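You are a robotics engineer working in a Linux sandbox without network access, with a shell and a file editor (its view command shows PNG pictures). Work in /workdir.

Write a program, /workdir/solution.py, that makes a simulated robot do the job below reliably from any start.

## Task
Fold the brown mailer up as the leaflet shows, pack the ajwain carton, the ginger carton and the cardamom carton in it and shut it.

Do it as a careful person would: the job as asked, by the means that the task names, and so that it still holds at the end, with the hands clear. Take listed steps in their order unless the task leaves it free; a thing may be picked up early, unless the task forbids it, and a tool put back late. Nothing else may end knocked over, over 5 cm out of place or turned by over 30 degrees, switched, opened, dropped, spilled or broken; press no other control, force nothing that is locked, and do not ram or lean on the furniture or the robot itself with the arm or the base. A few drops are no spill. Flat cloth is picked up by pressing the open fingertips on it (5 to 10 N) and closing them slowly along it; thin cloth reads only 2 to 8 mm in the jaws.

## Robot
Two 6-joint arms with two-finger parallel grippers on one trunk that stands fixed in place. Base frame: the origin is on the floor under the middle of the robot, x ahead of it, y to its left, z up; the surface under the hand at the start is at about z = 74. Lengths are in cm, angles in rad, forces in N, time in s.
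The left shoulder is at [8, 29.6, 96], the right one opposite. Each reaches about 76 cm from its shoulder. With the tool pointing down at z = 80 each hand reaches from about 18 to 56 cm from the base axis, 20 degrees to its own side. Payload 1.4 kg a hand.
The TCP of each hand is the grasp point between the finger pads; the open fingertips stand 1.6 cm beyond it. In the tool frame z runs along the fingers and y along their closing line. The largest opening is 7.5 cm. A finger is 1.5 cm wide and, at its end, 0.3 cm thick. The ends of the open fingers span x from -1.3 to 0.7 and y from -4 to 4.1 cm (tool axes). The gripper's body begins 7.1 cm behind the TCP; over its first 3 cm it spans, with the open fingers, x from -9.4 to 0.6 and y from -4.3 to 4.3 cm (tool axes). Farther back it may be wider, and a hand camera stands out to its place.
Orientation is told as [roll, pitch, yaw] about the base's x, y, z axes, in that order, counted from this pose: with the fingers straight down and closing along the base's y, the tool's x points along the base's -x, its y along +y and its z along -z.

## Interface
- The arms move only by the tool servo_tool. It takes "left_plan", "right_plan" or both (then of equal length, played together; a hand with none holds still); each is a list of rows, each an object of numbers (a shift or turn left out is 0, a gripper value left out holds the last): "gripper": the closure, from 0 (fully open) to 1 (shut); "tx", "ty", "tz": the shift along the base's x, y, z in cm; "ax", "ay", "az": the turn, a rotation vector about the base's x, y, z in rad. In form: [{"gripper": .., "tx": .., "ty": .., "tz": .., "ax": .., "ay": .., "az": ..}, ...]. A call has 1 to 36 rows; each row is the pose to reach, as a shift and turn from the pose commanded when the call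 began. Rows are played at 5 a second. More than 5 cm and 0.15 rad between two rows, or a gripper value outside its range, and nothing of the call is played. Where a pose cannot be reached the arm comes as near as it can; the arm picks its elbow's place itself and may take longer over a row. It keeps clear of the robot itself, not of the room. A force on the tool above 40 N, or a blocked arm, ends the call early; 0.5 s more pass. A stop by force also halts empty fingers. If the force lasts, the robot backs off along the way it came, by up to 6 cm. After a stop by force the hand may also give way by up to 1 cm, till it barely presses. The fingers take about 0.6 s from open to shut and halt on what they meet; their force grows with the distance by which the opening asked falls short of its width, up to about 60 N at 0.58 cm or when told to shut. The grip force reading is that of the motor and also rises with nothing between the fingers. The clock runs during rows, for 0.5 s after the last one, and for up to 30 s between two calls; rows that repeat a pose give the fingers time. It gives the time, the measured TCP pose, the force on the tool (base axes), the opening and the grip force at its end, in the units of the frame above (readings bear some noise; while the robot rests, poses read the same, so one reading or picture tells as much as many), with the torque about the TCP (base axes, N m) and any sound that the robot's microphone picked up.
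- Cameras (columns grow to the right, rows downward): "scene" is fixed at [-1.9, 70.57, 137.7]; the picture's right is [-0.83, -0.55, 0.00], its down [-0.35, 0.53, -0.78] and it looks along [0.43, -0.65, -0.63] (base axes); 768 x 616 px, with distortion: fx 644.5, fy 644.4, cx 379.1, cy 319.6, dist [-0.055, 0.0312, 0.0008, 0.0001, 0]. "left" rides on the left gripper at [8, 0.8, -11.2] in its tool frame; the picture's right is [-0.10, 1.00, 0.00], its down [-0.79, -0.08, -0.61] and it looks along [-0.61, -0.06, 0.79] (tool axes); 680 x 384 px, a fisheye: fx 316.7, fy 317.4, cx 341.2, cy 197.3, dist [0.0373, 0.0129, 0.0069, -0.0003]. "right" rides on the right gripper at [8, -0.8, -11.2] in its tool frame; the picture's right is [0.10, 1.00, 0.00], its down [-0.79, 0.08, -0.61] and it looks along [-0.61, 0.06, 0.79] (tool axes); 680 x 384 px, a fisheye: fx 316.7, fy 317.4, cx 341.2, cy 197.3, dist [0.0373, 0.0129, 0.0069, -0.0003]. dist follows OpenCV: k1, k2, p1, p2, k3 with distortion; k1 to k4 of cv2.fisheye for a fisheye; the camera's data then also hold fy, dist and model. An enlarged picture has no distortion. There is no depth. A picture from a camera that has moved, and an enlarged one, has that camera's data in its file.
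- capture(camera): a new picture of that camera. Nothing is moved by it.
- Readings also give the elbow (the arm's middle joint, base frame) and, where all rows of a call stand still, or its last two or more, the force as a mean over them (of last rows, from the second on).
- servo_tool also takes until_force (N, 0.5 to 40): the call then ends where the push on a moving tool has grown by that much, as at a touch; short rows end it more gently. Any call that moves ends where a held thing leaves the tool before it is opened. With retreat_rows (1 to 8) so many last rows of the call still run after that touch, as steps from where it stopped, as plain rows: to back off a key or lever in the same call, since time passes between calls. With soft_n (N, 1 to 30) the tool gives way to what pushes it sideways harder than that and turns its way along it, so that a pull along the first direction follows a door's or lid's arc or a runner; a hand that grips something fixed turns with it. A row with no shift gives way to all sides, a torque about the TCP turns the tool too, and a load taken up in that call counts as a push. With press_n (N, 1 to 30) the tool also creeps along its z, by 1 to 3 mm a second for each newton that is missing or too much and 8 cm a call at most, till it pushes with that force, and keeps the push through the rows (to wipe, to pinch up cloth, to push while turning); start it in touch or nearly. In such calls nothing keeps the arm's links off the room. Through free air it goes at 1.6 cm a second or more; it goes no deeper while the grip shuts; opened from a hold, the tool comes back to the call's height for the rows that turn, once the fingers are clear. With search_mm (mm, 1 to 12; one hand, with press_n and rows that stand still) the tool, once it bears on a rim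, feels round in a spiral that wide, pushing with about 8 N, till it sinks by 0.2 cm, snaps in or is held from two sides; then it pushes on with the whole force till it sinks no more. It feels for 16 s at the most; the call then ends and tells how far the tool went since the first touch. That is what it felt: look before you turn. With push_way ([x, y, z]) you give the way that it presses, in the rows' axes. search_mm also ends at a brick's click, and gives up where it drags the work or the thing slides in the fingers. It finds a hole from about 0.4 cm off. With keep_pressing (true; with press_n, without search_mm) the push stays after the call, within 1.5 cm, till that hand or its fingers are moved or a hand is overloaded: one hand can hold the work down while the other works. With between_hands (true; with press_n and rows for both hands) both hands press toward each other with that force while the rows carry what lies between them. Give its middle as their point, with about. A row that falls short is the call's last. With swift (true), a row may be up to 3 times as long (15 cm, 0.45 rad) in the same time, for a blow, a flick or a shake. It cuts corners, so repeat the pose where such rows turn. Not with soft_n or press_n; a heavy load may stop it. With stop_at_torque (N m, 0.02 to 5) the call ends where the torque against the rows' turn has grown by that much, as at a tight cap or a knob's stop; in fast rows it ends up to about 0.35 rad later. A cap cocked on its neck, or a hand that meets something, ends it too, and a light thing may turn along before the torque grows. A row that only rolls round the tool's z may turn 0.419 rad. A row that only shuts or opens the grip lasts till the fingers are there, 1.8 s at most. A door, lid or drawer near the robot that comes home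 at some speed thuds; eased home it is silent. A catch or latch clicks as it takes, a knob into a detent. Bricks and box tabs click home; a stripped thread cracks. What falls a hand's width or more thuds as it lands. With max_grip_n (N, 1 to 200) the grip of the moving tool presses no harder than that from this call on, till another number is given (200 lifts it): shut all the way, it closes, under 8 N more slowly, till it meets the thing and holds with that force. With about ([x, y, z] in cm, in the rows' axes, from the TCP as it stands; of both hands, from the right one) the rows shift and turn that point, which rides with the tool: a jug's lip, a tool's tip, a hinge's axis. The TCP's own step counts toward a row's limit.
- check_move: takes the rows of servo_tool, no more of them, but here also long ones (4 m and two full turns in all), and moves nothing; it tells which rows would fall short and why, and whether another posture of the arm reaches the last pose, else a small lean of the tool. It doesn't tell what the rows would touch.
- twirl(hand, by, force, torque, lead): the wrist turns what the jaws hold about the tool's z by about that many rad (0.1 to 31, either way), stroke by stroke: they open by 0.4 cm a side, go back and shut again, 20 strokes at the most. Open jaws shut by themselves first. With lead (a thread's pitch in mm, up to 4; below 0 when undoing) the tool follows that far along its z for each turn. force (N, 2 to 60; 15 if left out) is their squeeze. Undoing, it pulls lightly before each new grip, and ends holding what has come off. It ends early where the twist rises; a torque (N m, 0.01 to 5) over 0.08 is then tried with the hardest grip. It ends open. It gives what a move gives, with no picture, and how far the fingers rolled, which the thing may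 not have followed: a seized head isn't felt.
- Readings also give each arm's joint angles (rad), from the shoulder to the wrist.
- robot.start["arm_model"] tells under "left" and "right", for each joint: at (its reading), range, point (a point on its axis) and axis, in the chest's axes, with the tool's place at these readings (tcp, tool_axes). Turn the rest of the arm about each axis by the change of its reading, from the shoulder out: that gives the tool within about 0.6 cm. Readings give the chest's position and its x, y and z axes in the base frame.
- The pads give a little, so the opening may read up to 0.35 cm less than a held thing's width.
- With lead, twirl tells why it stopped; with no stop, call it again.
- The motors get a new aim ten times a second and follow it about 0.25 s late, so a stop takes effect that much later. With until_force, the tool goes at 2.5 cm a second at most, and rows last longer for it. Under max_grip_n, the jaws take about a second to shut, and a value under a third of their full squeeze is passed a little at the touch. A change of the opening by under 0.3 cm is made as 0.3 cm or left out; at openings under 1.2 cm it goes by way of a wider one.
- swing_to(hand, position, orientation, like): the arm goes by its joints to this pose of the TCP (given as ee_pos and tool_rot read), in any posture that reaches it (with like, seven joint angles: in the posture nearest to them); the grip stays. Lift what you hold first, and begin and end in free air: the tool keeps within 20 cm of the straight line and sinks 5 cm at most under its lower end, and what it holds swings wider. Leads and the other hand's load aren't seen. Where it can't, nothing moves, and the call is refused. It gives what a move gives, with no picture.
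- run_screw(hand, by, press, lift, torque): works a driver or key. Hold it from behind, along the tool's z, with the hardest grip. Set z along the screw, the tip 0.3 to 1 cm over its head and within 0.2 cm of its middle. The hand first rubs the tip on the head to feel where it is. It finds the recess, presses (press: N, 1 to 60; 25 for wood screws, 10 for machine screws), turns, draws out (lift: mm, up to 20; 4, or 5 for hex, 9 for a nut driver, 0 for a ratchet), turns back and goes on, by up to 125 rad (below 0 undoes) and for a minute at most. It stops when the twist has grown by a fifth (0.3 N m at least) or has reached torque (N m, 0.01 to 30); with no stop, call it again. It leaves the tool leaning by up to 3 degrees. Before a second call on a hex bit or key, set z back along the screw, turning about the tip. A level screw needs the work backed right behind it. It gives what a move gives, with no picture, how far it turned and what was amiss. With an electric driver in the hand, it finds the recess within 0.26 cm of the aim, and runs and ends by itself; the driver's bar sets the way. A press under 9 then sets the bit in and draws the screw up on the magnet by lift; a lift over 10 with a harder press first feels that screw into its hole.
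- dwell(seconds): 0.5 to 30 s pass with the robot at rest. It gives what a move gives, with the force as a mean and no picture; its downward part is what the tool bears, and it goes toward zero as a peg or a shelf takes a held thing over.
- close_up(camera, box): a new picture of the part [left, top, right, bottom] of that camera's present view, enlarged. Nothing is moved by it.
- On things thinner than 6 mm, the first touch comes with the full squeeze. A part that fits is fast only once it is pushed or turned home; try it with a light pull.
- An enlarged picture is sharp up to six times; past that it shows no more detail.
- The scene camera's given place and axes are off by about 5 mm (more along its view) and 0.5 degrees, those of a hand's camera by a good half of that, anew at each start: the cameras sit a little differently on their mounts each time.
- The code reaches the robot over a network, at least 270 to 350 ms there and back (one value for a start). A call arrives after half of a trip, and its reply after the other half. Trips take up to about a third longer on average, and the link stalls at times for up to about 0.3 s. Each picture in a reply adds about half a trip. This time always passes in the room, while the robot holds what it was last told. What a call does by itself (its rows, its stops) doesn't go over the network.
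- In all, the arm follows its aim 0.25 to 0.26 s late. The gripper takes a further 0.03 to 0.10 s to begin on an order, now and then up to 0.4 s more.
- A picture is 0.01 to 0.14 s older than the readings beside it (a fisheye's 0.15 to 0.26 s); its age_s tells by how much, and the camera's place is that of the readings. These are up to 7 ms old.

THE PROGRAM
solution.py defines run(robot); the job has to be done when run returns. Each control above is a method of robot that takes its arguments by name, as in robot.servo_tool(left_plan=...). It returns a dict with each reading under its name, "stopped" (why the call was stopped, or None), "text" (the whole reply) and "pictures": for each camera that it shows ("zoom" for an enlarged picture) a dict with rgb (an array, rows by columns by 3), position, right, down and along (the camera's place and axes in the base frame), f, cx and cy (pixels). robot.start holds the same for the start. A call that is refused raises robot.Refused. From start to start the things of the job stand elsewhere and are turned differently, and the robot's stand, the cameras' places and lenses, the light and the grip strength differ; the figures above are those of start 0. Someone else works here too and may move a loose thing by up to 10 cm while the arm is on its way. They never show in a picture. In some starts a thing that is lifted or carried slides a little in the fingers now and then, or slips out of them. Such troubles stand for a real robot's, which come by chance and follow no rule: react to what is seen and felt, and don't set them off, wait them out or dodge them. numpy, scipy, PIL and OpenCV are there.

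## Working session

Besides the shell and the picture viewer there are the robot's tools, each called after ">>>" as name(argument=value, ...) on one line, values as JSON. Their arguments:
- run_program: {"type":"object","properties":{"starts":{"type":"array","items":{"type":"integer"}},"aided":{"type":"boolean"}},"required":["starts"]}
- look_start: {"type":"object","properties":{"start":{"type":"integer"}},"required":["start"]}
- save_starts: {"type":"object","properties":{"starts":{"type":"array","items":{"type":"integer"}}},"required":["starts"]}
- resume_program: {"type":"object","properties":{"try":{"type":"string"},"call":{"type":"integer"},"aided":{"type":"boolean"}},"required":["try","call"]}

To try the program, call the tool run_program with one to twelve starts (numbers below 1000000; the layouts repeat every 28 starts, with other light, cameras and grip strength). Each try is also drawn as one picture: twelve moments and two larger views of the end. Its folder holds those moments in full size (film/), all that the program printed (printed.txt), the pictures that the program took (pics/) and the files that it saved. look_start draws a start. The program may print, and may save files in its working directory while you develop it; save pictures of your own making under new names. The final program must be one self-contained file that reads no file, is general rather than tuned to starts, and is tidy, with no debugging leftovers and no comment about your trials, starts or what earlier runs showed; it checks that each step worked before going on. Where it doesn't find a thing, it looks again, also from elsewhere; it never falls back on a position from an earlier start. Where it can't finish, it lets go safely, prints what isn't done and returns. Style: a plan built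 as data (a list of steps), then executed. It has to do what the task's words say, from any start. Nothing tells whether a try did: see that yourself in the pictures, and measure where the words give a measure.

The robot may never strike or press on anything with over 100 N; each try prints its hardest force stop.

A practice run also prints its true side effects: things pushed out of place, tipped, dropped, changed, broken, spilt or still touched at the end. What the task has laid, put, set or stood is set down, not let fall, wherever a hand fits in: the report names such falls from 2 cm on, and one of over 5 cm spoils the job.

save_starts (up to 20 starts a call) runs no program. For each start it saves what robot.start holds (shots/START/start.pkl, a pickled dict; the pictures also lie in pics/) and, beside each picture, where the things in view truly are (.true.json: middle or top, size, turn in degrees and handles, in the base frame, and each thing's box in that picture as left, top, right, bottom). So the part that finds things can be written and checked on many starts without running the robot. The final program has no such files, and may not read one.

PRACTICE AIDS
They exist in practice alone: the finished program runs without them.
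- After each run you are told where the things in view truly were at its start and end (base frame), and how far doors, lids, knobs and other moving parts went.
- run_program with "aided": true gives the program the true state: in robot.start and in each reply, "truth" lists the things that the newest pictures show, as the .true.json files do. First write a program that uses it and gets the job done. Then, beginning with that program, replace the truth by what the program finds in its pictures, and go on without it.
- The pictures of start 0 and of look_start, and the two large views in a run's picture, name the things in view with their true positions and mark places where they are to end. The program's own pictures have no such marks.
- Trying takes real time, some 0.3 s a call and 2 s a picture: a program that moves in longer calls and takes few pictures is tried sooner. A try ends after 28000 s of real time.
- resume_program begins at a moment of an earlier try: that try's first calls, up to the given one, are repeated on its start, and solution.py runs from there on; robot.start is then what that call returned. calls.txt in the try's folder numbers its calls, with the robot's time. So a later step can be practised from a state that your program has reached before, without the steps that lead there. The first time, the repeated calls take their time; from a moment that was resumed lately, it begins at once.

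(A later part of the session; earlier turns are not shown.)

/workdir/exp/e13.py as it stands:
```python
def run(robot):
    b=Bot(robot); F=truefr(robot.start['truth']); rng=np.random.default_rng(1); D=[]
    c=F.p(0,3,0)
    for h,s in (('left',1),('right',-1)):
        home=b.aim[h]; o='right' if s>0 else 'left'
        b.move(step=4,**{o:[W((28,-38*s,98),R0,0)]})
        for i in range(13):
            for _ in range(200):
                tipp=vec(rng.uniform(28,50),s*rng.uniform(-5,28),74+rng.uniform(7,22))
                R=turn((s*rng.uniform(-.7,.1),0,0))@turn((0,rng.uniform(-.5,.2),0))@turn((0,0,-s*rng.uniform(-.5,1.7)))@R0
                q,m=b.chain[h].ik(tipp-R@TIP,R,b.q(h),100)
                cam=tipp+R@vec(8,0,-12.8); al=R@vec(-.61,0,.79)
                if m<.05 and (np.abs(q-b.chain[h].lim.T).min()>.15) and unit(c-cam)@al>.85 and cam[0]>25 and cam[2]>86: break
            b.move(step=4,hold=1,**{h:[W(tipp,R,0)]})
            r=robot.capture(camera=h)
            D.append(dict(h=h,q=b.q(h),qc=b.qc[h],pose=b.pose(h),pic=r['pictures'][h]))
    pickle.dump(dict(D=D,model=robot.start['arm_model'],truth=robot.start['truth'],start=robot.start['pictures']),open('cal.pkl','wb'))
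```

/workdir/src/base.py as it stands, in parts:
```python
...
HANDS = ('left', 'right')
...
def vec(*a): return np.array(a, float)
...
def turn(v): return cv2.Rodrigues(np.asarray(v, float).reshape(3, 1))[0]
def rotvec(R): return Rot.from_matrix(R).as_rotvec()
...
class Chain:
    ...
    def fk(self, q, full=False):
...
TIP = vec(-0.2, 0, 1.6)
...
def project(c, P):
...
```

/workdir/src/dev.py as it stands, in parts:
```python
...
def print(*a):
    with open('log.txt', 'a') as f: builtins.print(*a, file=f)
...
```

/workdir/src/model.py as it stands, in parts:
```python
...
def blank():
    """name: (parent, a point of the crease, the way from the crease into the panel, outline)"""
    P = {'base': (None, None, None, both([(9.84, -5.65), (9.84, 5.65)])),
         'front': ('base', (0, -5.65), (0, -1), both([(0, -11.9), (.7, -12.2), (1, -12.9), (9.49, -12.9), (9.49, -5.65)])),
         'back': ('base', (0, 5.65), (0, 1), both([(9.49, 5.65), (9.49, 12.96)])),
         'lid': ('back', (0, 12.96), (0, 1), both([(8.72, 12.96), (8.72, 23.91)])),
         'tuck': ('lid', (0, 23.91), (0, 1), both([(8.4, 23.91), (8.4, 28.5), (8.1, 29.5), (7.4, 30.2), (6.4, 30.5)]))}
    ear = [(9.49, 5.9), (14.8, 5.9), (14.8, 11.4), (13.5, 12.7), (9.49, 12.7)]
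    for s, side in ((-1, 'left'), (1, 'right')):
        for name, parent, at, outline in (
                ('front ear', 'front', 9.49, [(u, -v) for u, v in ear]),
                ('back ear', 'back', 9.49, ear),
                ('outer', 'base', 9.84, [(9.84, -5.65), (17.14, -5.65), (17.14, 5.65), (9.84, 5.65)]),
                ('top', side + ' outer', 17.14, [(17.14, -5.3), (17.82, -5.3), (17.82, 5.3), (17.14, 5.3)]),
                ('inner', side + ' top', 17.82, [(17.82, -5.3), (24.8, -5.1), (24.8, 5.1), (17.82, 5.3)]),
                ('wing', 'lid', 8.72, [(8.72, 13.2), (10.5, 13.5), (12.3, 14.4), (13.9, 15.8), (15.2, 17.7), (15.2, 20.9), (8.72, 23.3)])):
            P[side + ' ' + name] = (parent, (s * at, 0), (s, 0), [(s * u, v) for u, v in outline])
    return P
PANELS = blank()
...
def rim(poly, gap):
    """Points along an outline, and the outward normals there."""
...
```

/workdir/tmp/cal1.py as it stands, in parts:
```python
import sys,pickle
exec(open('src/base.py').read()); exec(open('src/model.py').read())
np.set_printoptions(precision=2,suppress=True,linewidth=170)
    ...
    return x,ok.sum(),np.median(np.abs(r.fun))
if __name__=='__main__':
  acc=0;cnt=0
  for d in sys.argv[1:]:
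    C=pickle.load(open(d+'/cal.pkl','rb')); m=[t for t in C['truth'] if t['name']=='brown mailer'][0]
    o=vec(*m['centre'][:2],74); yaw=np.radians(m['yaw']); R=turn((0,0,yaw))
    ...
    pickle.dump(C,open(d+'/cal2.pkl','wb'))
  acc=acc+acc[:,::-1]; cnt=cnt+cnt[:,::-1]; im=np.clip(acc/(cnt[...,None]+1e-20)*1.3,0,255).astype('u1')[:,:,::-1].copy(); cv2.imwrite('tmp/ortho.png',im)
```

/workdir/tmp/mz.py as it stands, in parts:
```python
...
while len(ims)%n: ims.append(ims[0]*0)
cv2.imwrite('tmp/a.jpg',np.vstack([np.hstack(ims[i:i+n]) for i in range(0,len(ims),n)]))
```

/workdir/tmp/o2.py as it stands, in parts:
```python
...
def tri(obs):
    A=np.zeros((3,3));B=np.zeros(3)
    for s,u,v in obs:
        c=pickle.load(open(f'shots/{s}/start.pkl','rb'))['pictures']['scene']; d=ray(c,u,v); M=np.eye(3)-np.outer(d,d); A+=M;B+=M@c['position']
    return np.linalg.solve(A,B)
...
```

```bash
cd /workdir && cat > tmp/ov.py <<'E'
exec(open('src/base.py').read()); exec(open('src/model.py').read())
im=cv2.imread('tmp/ortho.png')[:,540:]; im=cv2.resize(im,None,fx=2,fy=2,interpolation=cv2.INTER_CUBIC)
px=lambda u,v:(int((u*40+.5)*16),int(((32-v)*40+.5)*16))
for n,(_,_,_,poly) in PANELS.items():
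    for p in rim(poly,.5)[0]: cv2.circle(im,px(*p),20,(0,0,255),-1,cv2.LINE_AA,4)
for u in range(0,27,2): cv2.putText(im,str(u),(u*40,12),0,.4,(0,0,0),1); cv2.putText(im,'|'+str(u),(u*40-1,1000),0,.4,(0,0,0),1)
for v in range(-14,32,2): cv2.putText(im,'_'+str(v),(0,(32-v)*40),0,.4,(0,0,0),1)
cv2.imwrite('tmp/a.jpg',np.hstack([im[:940,:720],im[940:]]))
E
python3 tmp/ov.py; cat > tmp/cal2.py <<'E'
import sys,pickle
exec(open('src/base.py').read())
np.set_printoptions(precision=2,suppress=True,linewidth=170)
from scipy.optimize import least_squares
def grav(ch,q):
    p,R,pts,axs=ch.fk(q,True)
    ms=[(1.5,(pts[1]+pts[2])/2,2),(1.0,(pts[2]+pts[3])/2,3),(.45,pts[3],3),(.4,pts[4],4),(.4,pts[5],5),(.8,p+R@vec(-3,0,-9),6)]
    return np.array([sum(np.cross(c-pts[j],(0,0,-9.81*m))@axs[j] for m,c,k in ms if k>j) for j in range(6)])/100
for d in sys.argv[1:]:
  C=pickle.load(open(d+'/cal2.pkl','rb'))
  for h in HANDS:
    ch=Chain(C['model'][h]); D=[e for e in C['D'] if e['h']==h and e['n']>100]
    for e in D: e['g']=grav(ch,e['q'])
    def res(x):
        r=[]
        for e in D:
            q=e['q']+x[:6]+x[18:24]*e['g']/10+x[24:30]*np.tanh(e['g']/.1)+x[30:36]*np.tanh((e['qc']-e['q'])/.003)
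            p,R=ch.fk(q); B=turn(x[9:12]); p=ch.pt[0]+B@(p-ch.pt[0])+x[6:9]; R=B@R
            p0,Rr=e['pose']; c=e['pic']; cam=(np.array(c['position'])-p0)@Rr
            pc=p+R@(cam+x[12:15]); Q=R@turn(x[15:18])@Rr.T; Qm=turn(e['x'][3:]); v=p0+Rr@TIP-c['position']
            r+=[pc+Q@v-(c['position']+e['x'][:3]+Qm@v),np.degrees(rotvec(Q@Qm.T))*.4]
        return np.array(r).reshape(-1,6)
    for name,sg in [('joint',[.05]*6+[.1,.1,1e-4,1e-5,1e-5,.005]+[.3]*3+[.005]*3+[1e-5]*18),('+base',[.05]*6+[.5]*3+[.02]*3+[.3]*3+[.005]*3+[1e-5]*18),('+grav',[.05]*6+[.1,.1,1e-4,1e-5,1e-5,.005]+[.3]*3+[.005]*3+[.05]*6+[.02]*6+[1e-5]*6),('all',[.05]*6+[.5]*3+[.02]*3+[.3]*3+[.005]*3+[.05]*6+[.02]*6+[.01]*6)]:
        sg=np.array(sg); r=least_squares(lambda y:np.r_[res(y*sg).ravel()/.1,y],np.zeros(36)); x=r.x*sg; R=res(x)
        print(d[-7:],h[0],name,'rms',np.sqrt((R**2).mean(0))/(1,1,1,.4,.4,.4),'q',np.degrees(x[:6]),'cam',x[12:15],np.degrees(x[15:18]))
        if name in('all',): print('    base',x[6:9],np.degrees(x[9:12]),'g',np.degrees(x[18:24]),'bl',np.degrees(x[24:30]),np.degrees(x[30:36]))
E
python3 tmp/cal2.py runs/023_start10 runs/023_start19
```

```text
start10 l joint rms [0.21 0.23 0.16 0.44 0.2  0.15] q [-0.93  0.66 -0.23  3.14 -1.48  1.4 ] cam [-0.07 -0.09  0.56] [-0.39 -0.25  0.  ]
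start10 l +base rms [0.13 0.13 0.08 0.27 0.14 0.14] q [-0.14  1.5  -0.    3.41 -1.94  2.29] cam [-0.07 -0.16  0.28] [-0.34 -0.22  0.01]
start10 l +grav rms [0.14 0.23 0.15 0.4  0.24 0.17] q [-0.93  1.64 -0.88  2.6  -1.81  1.34] cam [-0.05  0.01  0.42] [-0.8  -0.1  -0.02]
start10 l all rms [0.1  0.11 0.06 0.19 0.19 0.14] q [-0.05  1.51  0.65  2.29 -2.3   2.42] cam [-0.03 -0.12  0.33] [-0.52 -0.06  0.  ]
    base [ 1.68  0.78 -0.38] [-0.16 -1.89  0.01] g [-0.   -0.14 -0.28  0.36  0.16 -0.  ] bl [ 0.    0.24  0.1   0.52  0.19 -0.  ] [-0.03 -0.12 -0.22 -0.06  0.03  0.01]
start10 r joint rms [0.18 0.19 0.18 0.51 0.36 0.34] q [ 0.19 -0.25  0.45 -3.24 -0.06  2.18] cam [-0.5   0.25  0.29] [ 0.27 -0.3  -0.03]
start10 r +base rms [0.1  0.14 0.09 0.31 0.3  0.29] q [-0.32  1.83 -0.95 -3.04 -0.37  1.79] cam [-0.6   0.14  0.36] [ 0.04 -0.13 -0.  ]
start10 r +grav rms [0.16 0.22 0.12 0.54 0.46 0.35] q [ 0.15 -1.62  1.15 -3.29 -0.09  2.17] cam [-0.49  0.25  0.46] [ 0.19 -0.22 -0.03]
start10 r all rms [0.09 0.13 0.1  0.27 0.22 0.24] q [-0.41  2.52 -1.11 -3.4  -0.46  1.69] cam [-0.52  0.19  0.36] [ 0.04 -0.07 -0.02]
    base [-2.1  -0.1   0.17] [ 0.29 -1.4  -0.07] g [ 0.   -0.32 -0.1   0.09  0.18  0.01] bl [-0.    0.4  -0.18  0.29  0.18  0.05] [-0.22 -0.05 -0.1  -0.03  0.   -0.05]
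start19 l joint rms [0.17 0.2  0.14 0.33 0.24 0.3 ] q [-0.28  0.19 -0.46  3.57  0.43  0.16] cam [ 0.04 -0.09  0.29] [ 0.15 -0.24  0.01]
start19 l +base rms [0.09 0.15 0.11 0.28 0.2  0.3 ] q [-0.29 -0.33  0.67  3.4  -0.06  0.19] cam [ 0.11 -0.02  0.01] [ 0.15 -0.26  0.  ]
start19 l +grav rms [0.12 0.21 0.11 0.25 0.27 0.26] q [-0.3   1.   -0.3   3.6   0.52  0.08] cam [ 0.02 -0.07  0.36] [ 0.02 -0.27  0.01]
start19 l all rms [0.07 0.13 0.07 0.27 0.17 0.24] q [-0.3  -0.92  1.2   3.38  0.08  0.19] cam [ 0.13 -0.03  0.1 ] [ 0.14 -0.22  0.01]
    base [ 1.24 -0.41 -0.39] [ 0.28 -0.41  0.05] g [-0.    0.54 -1.52  1.21 -0.73 -0.04] bl [ 0.   -0.15  0.19  0.36  0.01 -0.44] [-0.12 -0.12 -0.1  -0.08  0.01 -0.01]
start19 r joint rms [0.1  0.13 0.19 0.16 0.23 0.16] q [ 0.76 -0.24  0.6  -4.09  0.77 -1.58] cam [-0.33  0.35 -0.21] [ 0.13 -0.21 -0.09]
start19 r +base rms [0.08 0.08 0.09 0.09 0.12 0.14] q [ 0.33  0.42  0.11 -4.36  0.48 -1.79] cam [-0.42  0.18  0.03] [-0.11 -0.1  -0.05]
start19 r +grav rms [0.1  0.15 0.11 0.27 0.17 0.14] q [ 0.82 -1.77  1.38 -4.25  0.84 -1.49] cam [-0.35  0.31 -0.08] [ 0.05 -0.21 -0.08]
start19 r all rms [0.07 0.06 0.07 0.14 0.07 0.11] q [ 0.38 -0.53 -0.12 -4.    0.68 -1.79] cam [-0.42  0.19  0.04] [-0.12 -0.13 -0.05]
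    base [-1.23  0.01  0.14] [-0.22 -0.07  0.06] g [0.   0.55 0.38 2.09 0.09 0.02] bl [-0.   -0.09 -0.02 -0.14 -0.05  0.29] [-0.07 -0.06 -0.03 -0.07 -0.    0.05]<string>:12: RuntimeWarning: invalid value encountered in divide
```

View /workdir/tmp/a.jpg

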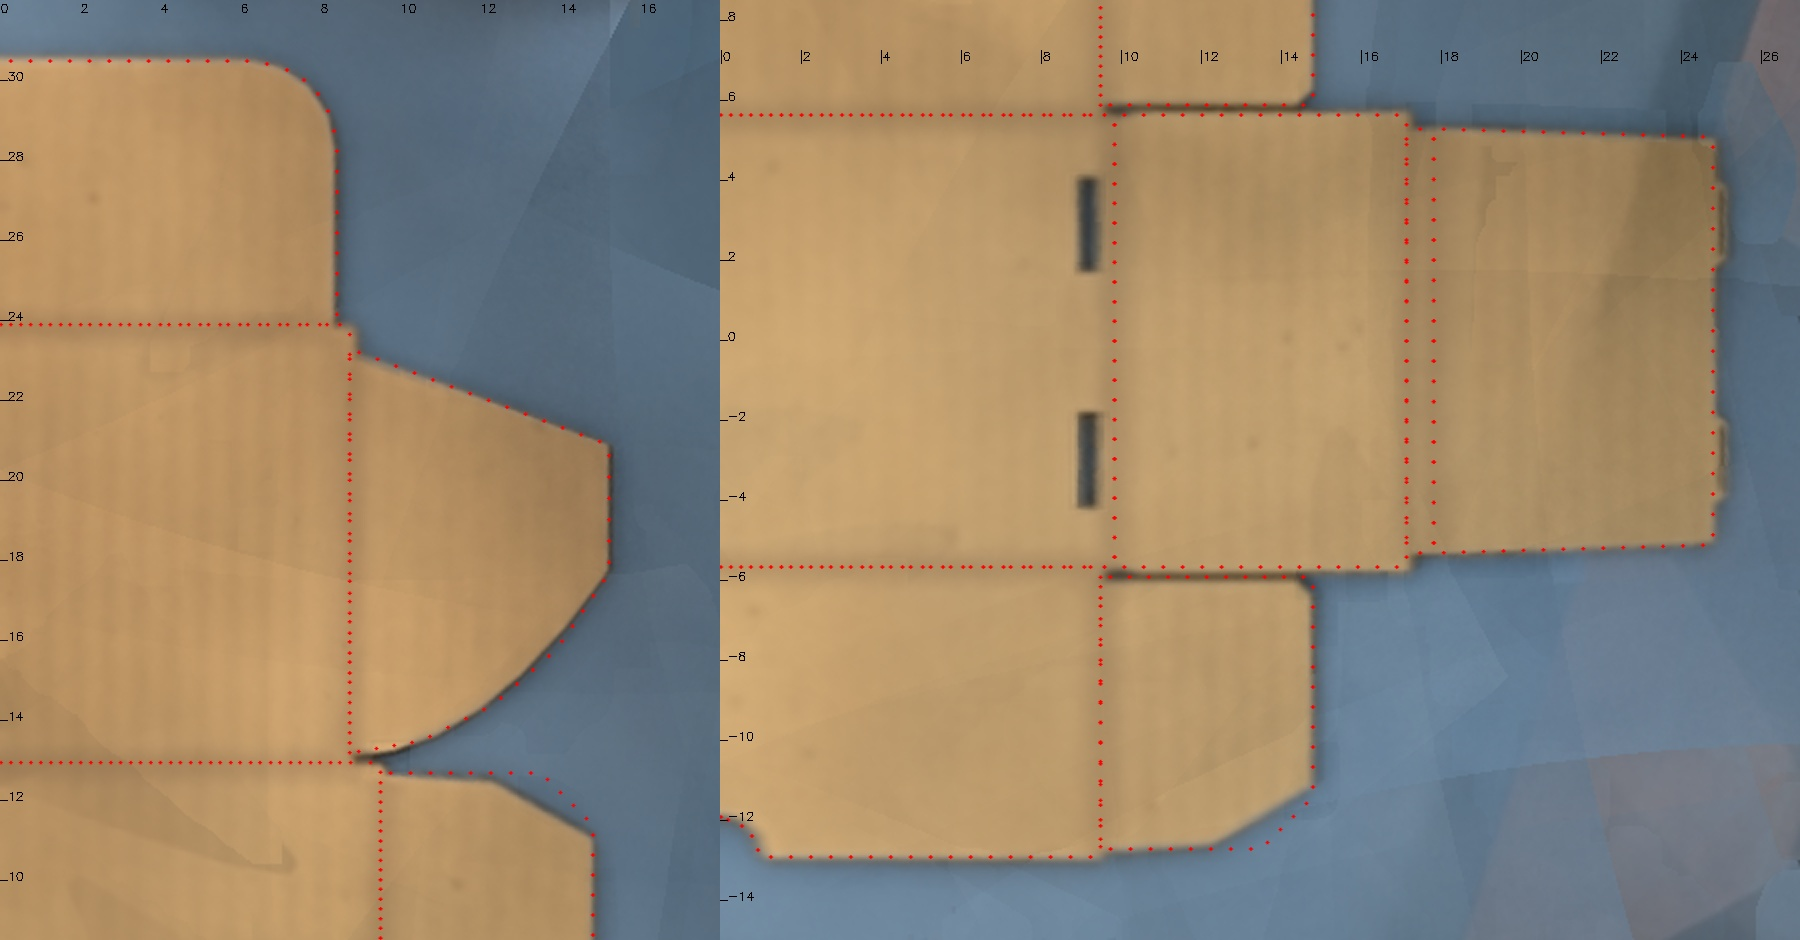

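```bash
cd /workdir && python3 - <<'E'
s=open('src/model.py').read()
s=s.replace("ear = [(9.49, 5.9), (14.8, 5.9), (14.8, 11.4), (13.5, 12.7), (9.49, 12.7)]","ear = [(9.49, 5.95), (14.45, 5.95), (14.8, 6.3), (14.8, 11.15), (12.3, 12.55), (9.49, 12.75)]")
s=s.replace("[(9.84, -5.65), (17.14, -5.65), (17.14, 5.65), (9.84, 5.65)]","[(9.84, -5.75), (17.14, -5.75), (17.14, 5.75), (9.84, 5.75)]")
s=s.replace("(24.8, -5.1), (24.8, 5.1)","(24.85, -5.1), (24.85, 5.1)")
s=s.replace("[(8.72, 13.2), (10.5, 13.5), (12.3, 14.4), (13.9, 15.8), (15.2, 17.7), (15.2, 20.9), (8.72, 23.3)]","[(8.72, 13.15), (10.5, 13.5), (12.2, 14.4), (13.8, 15.85), (15.2, 17.85), (15.2, 20.9), (8.72, 23.2)]")
open('src/model.py','w').write(s)
E
cat > tmp/fr.py <<'E'
import sys,pickle,numpy as np
np.set_printoptions(precision=1,suppress=True,linewidth=170)
for d in sys.argv[1:]:
    L=pickle.load(open(d+'/log.pkl','rb'))
    for h in('left','right'):
        E=np.array([e['qc']-e['q'] for e in L if e['h']==h])*1000; S=np.array([np.sign(e['qc']-e['q0'])*(np.abs(e['qc']-e['q0'])>.04) for e in L if e['h']==h])
        print(d[-7:],h[0],' | '.join(f"{E[S[:,j]>0,j].mean():.1f}±{E[S[:,j]>0,j].std():.1f} {E[S[:,j]<0,j].mean():.1f}±{E[S[:,j]<0,j].std():.1f}" for j in range(6)))
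E
python3 tmp/fr.py runs/023_start10 runs/023_start19
```

```text
start10 l 1.3±2.6 -1.7±2.5 | 13.1±2.6 -6.8±5.8 | -1.1±8.6 -11.5±6.1 | 7.4±4.3 -1.7±9.0 | 6.9±4.0 -8.1±2.8 | 5.0±2.9 -7.0±3.0
start10 r 2.6±2.0 -2.9±1.6 | 12.6±3.1 -1.2±8.1 | 0.8±7.5 -7.7±8.8 | 4.3±5.1 -4.7±7.8 | 5.8±1.0 -3.9±5.3 | 3.7±3.7 -3.2±2.0
start19 l 0.3±2.3 -4.2±2.7 | 11.2±6.6 -4.7±10.3 | 4.0±7.7 -11.2±8.4 | 4.6±3.9 -1.3±8.5 | 2.6±4.2 -5.5±3.5 | 5.1±2.4 -4.0±3.8
start19 r 2.7±3.3 -2.4±2.5 | 10.3±7.7 -8.9±4.8 | 3.1±9.3 2.6±16.1 | 2.1±12.0 -7.2±4.5 | 6.3±2.1 -4.7±4.2 | 2.1±4.7 -3.5±2.9
```

```bash
cd /workdir && cat > tmp/col.py <<'E'
import pickle,json,glob
exec(open('src/base.py').read()); exec(open('src/model.py').read())
np.set_printoptions(precision=2,suppress=True,linewidth=170)
def things(s):
    T={}
    for f in glob.glob(f'shots/{s}/pics/*.true.json'):
        for t in json.load(open(f))['things']: T[t['name']]=t
    return T
if __name__=='__main__':
  ims=[]
  for s in range(28):
    st=pickle.load(open(f'shots/{s}/start.pkl','rb')); m=things(s)['brown mailer']; R=turn((0,0,np.radians(m['yaw']))); o=vec(*m['centre'])
    out=f'{s:2d}'
    for k in('scene','left','right'):
        c=st['pictures'][k]; im=c['rgb'].astype(float); L=np.log(im+4); rb=L[...,0]-L[...,2]; g=L[...,1]-(L[...,0]+L[...,2])/2
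        U,V=np.meshgrid(np.arange(-8,8,.5),np.arange(-11,28,.5)); a=project(c,np.stack([U,V,U*0],-1).reshape(-1,3)@R.T+o).astype(int)
        a=a[(a>=0).all(1)&(a[:,0]<im.shape[1])&(a[:,1]<im.shape[0])]; i=a[:,1],a[:,0]; ok=rb[i]>.3
        t=rb<-.2
        out+=f" | card {np.median(rb[i][ok]):.2f} {np.median(g[i][ok]):.2f} {np.median(im[i][ok][:,0]):.0f}" if ok.sum()>20 else ' |                   '
        out+=f" tab {np.median(rb[t]):.2f} {np.median(g[t]):.2f} {np.median(im[t][:,2]):.0f}"
    if s%2: print(out)
    c=st['pictures']['scene']; X,Y=np.meshgrid(np.arange(100,0,-.4),np.arange(70,-70,-.4),indexing='ij'); a=project(c,np.stack([X,Y,X*0+74],-1)).astype('f4')
    im=cv2.remap(c['rgb'],a[...,0],a[...,1],1)[:,:,::-1].copy(); cv2.putText(im,str(s),(3,15),0,.5,(0,255,255),1)
    for x in(20,40,60,80): cv2.line(im,(0,int((100-x)/.4)),(10,int((100-x)/.4)),(0,255,255))
    ims.append(cv2.resize(im,None,fx=.75,fy=.75,interpolation=cv2.INTER_AREA))
  cv2.imwrite('tmp/a.jpg',np.vstack([np.hstack(ims[i:i+7]) for i in range(0,28,7)]))
E
python3 tmp/col.py
```

```text
 1 | card 0.46 0.08 106 tab -0.46 0.04 87 | card 0.49 0.07 164 tab -0.37 0.03 148 | card 0.48 0.07 131 tab -0.41 0.03 91
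 3 | card 0.48 0.07 126 tab -0.40 0.03 120 | card 0.52 0.07 106 tab -0.28 0.03 113 | card 0.43 0.06 109 tab -0.45 0.02 79
 5 | card 0.58 0.08 177 tab -0.30 0.03 128 | card 0.56 0.09 153 tab -0.32 0.04 130 | card 0.52 0.10 167 tab -0.36 0.05 127
 7 | card 0.58 0.04 111 tab -0.32 0.01 74 | card 0.53 0.04 114 tab -0.30 -0.00 103 | card 0.57 0.04 141 tab -0.32 0.01 99
 9 | card 0.48 0.06 178 tab -0.47 0.02 138 | card 0.58 0.07 171 tab -0.35 0.03 137 | card 0.44 0.06 188 tab -0.48 0.02 164
11 | card 0.44 0.08 134 tab -0.47 0.04 116 | card 0.50 0.06 133 tab -0.40 0.01 107 | card 0.46 0.06 140 tab -0.43 0.02 108
13 | card 0.49 0.06 167 tab -0.38 0.01 118 | card 0.50 0.06 160 tab -0.34 0.01 138 | card 0.50 0.07 172 tab -0.36 0.02 129
15 | card 0.47 0.06 144 tab -0.43 0.02 102 | card 0.56 0.05 144 tab -0.28 -0.01 182 | card 0.55 0.04 127 tab -0.39 0.00 78
17 | card 0.49 0.08 155 tab -0.37 0.04 131 | card 0.45 0.08 153 tab -0.37 0.04 145 | card 0.50 0.08 134 tab -0.40 0.04 104
19 | card 0.63 0.08 149 tab -0.31 0.03 84 | card 0.61 0.07 162 tab -0.32 0.02 106 | card 0.59 0.08 168 tab -0.32 0.03 96
21 | card 0.51 0.07 127 tab -0.41 0.03 114 | card 0.52 0.07 125 tab -0.35 0.02 117 | card 0.52 0.05 125 tab -0.39 0.01 103
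23 | card 0.43 0.08 123 tab -0.47 0.04 109 | card 0.46 0.08 123 tab -0.43 0.03 122 | card 0.41 0.07 125 tab -0.50 0.02 121
25 | card 0.52 0.07 134 tab -0.35 0.03 103 | card 0.54 0.06 147 tab -0.35 0.01 136 | card 0.54 0.05 125 tab -0.36 0.01 109
27 | card 0.58 0.08 125 tab -0.32 0.04 98 | card 0.50 0.09 107 tab -0.41 0.05 105 | card 0.59 0.08 118 tab -0.33 0.04 99
```

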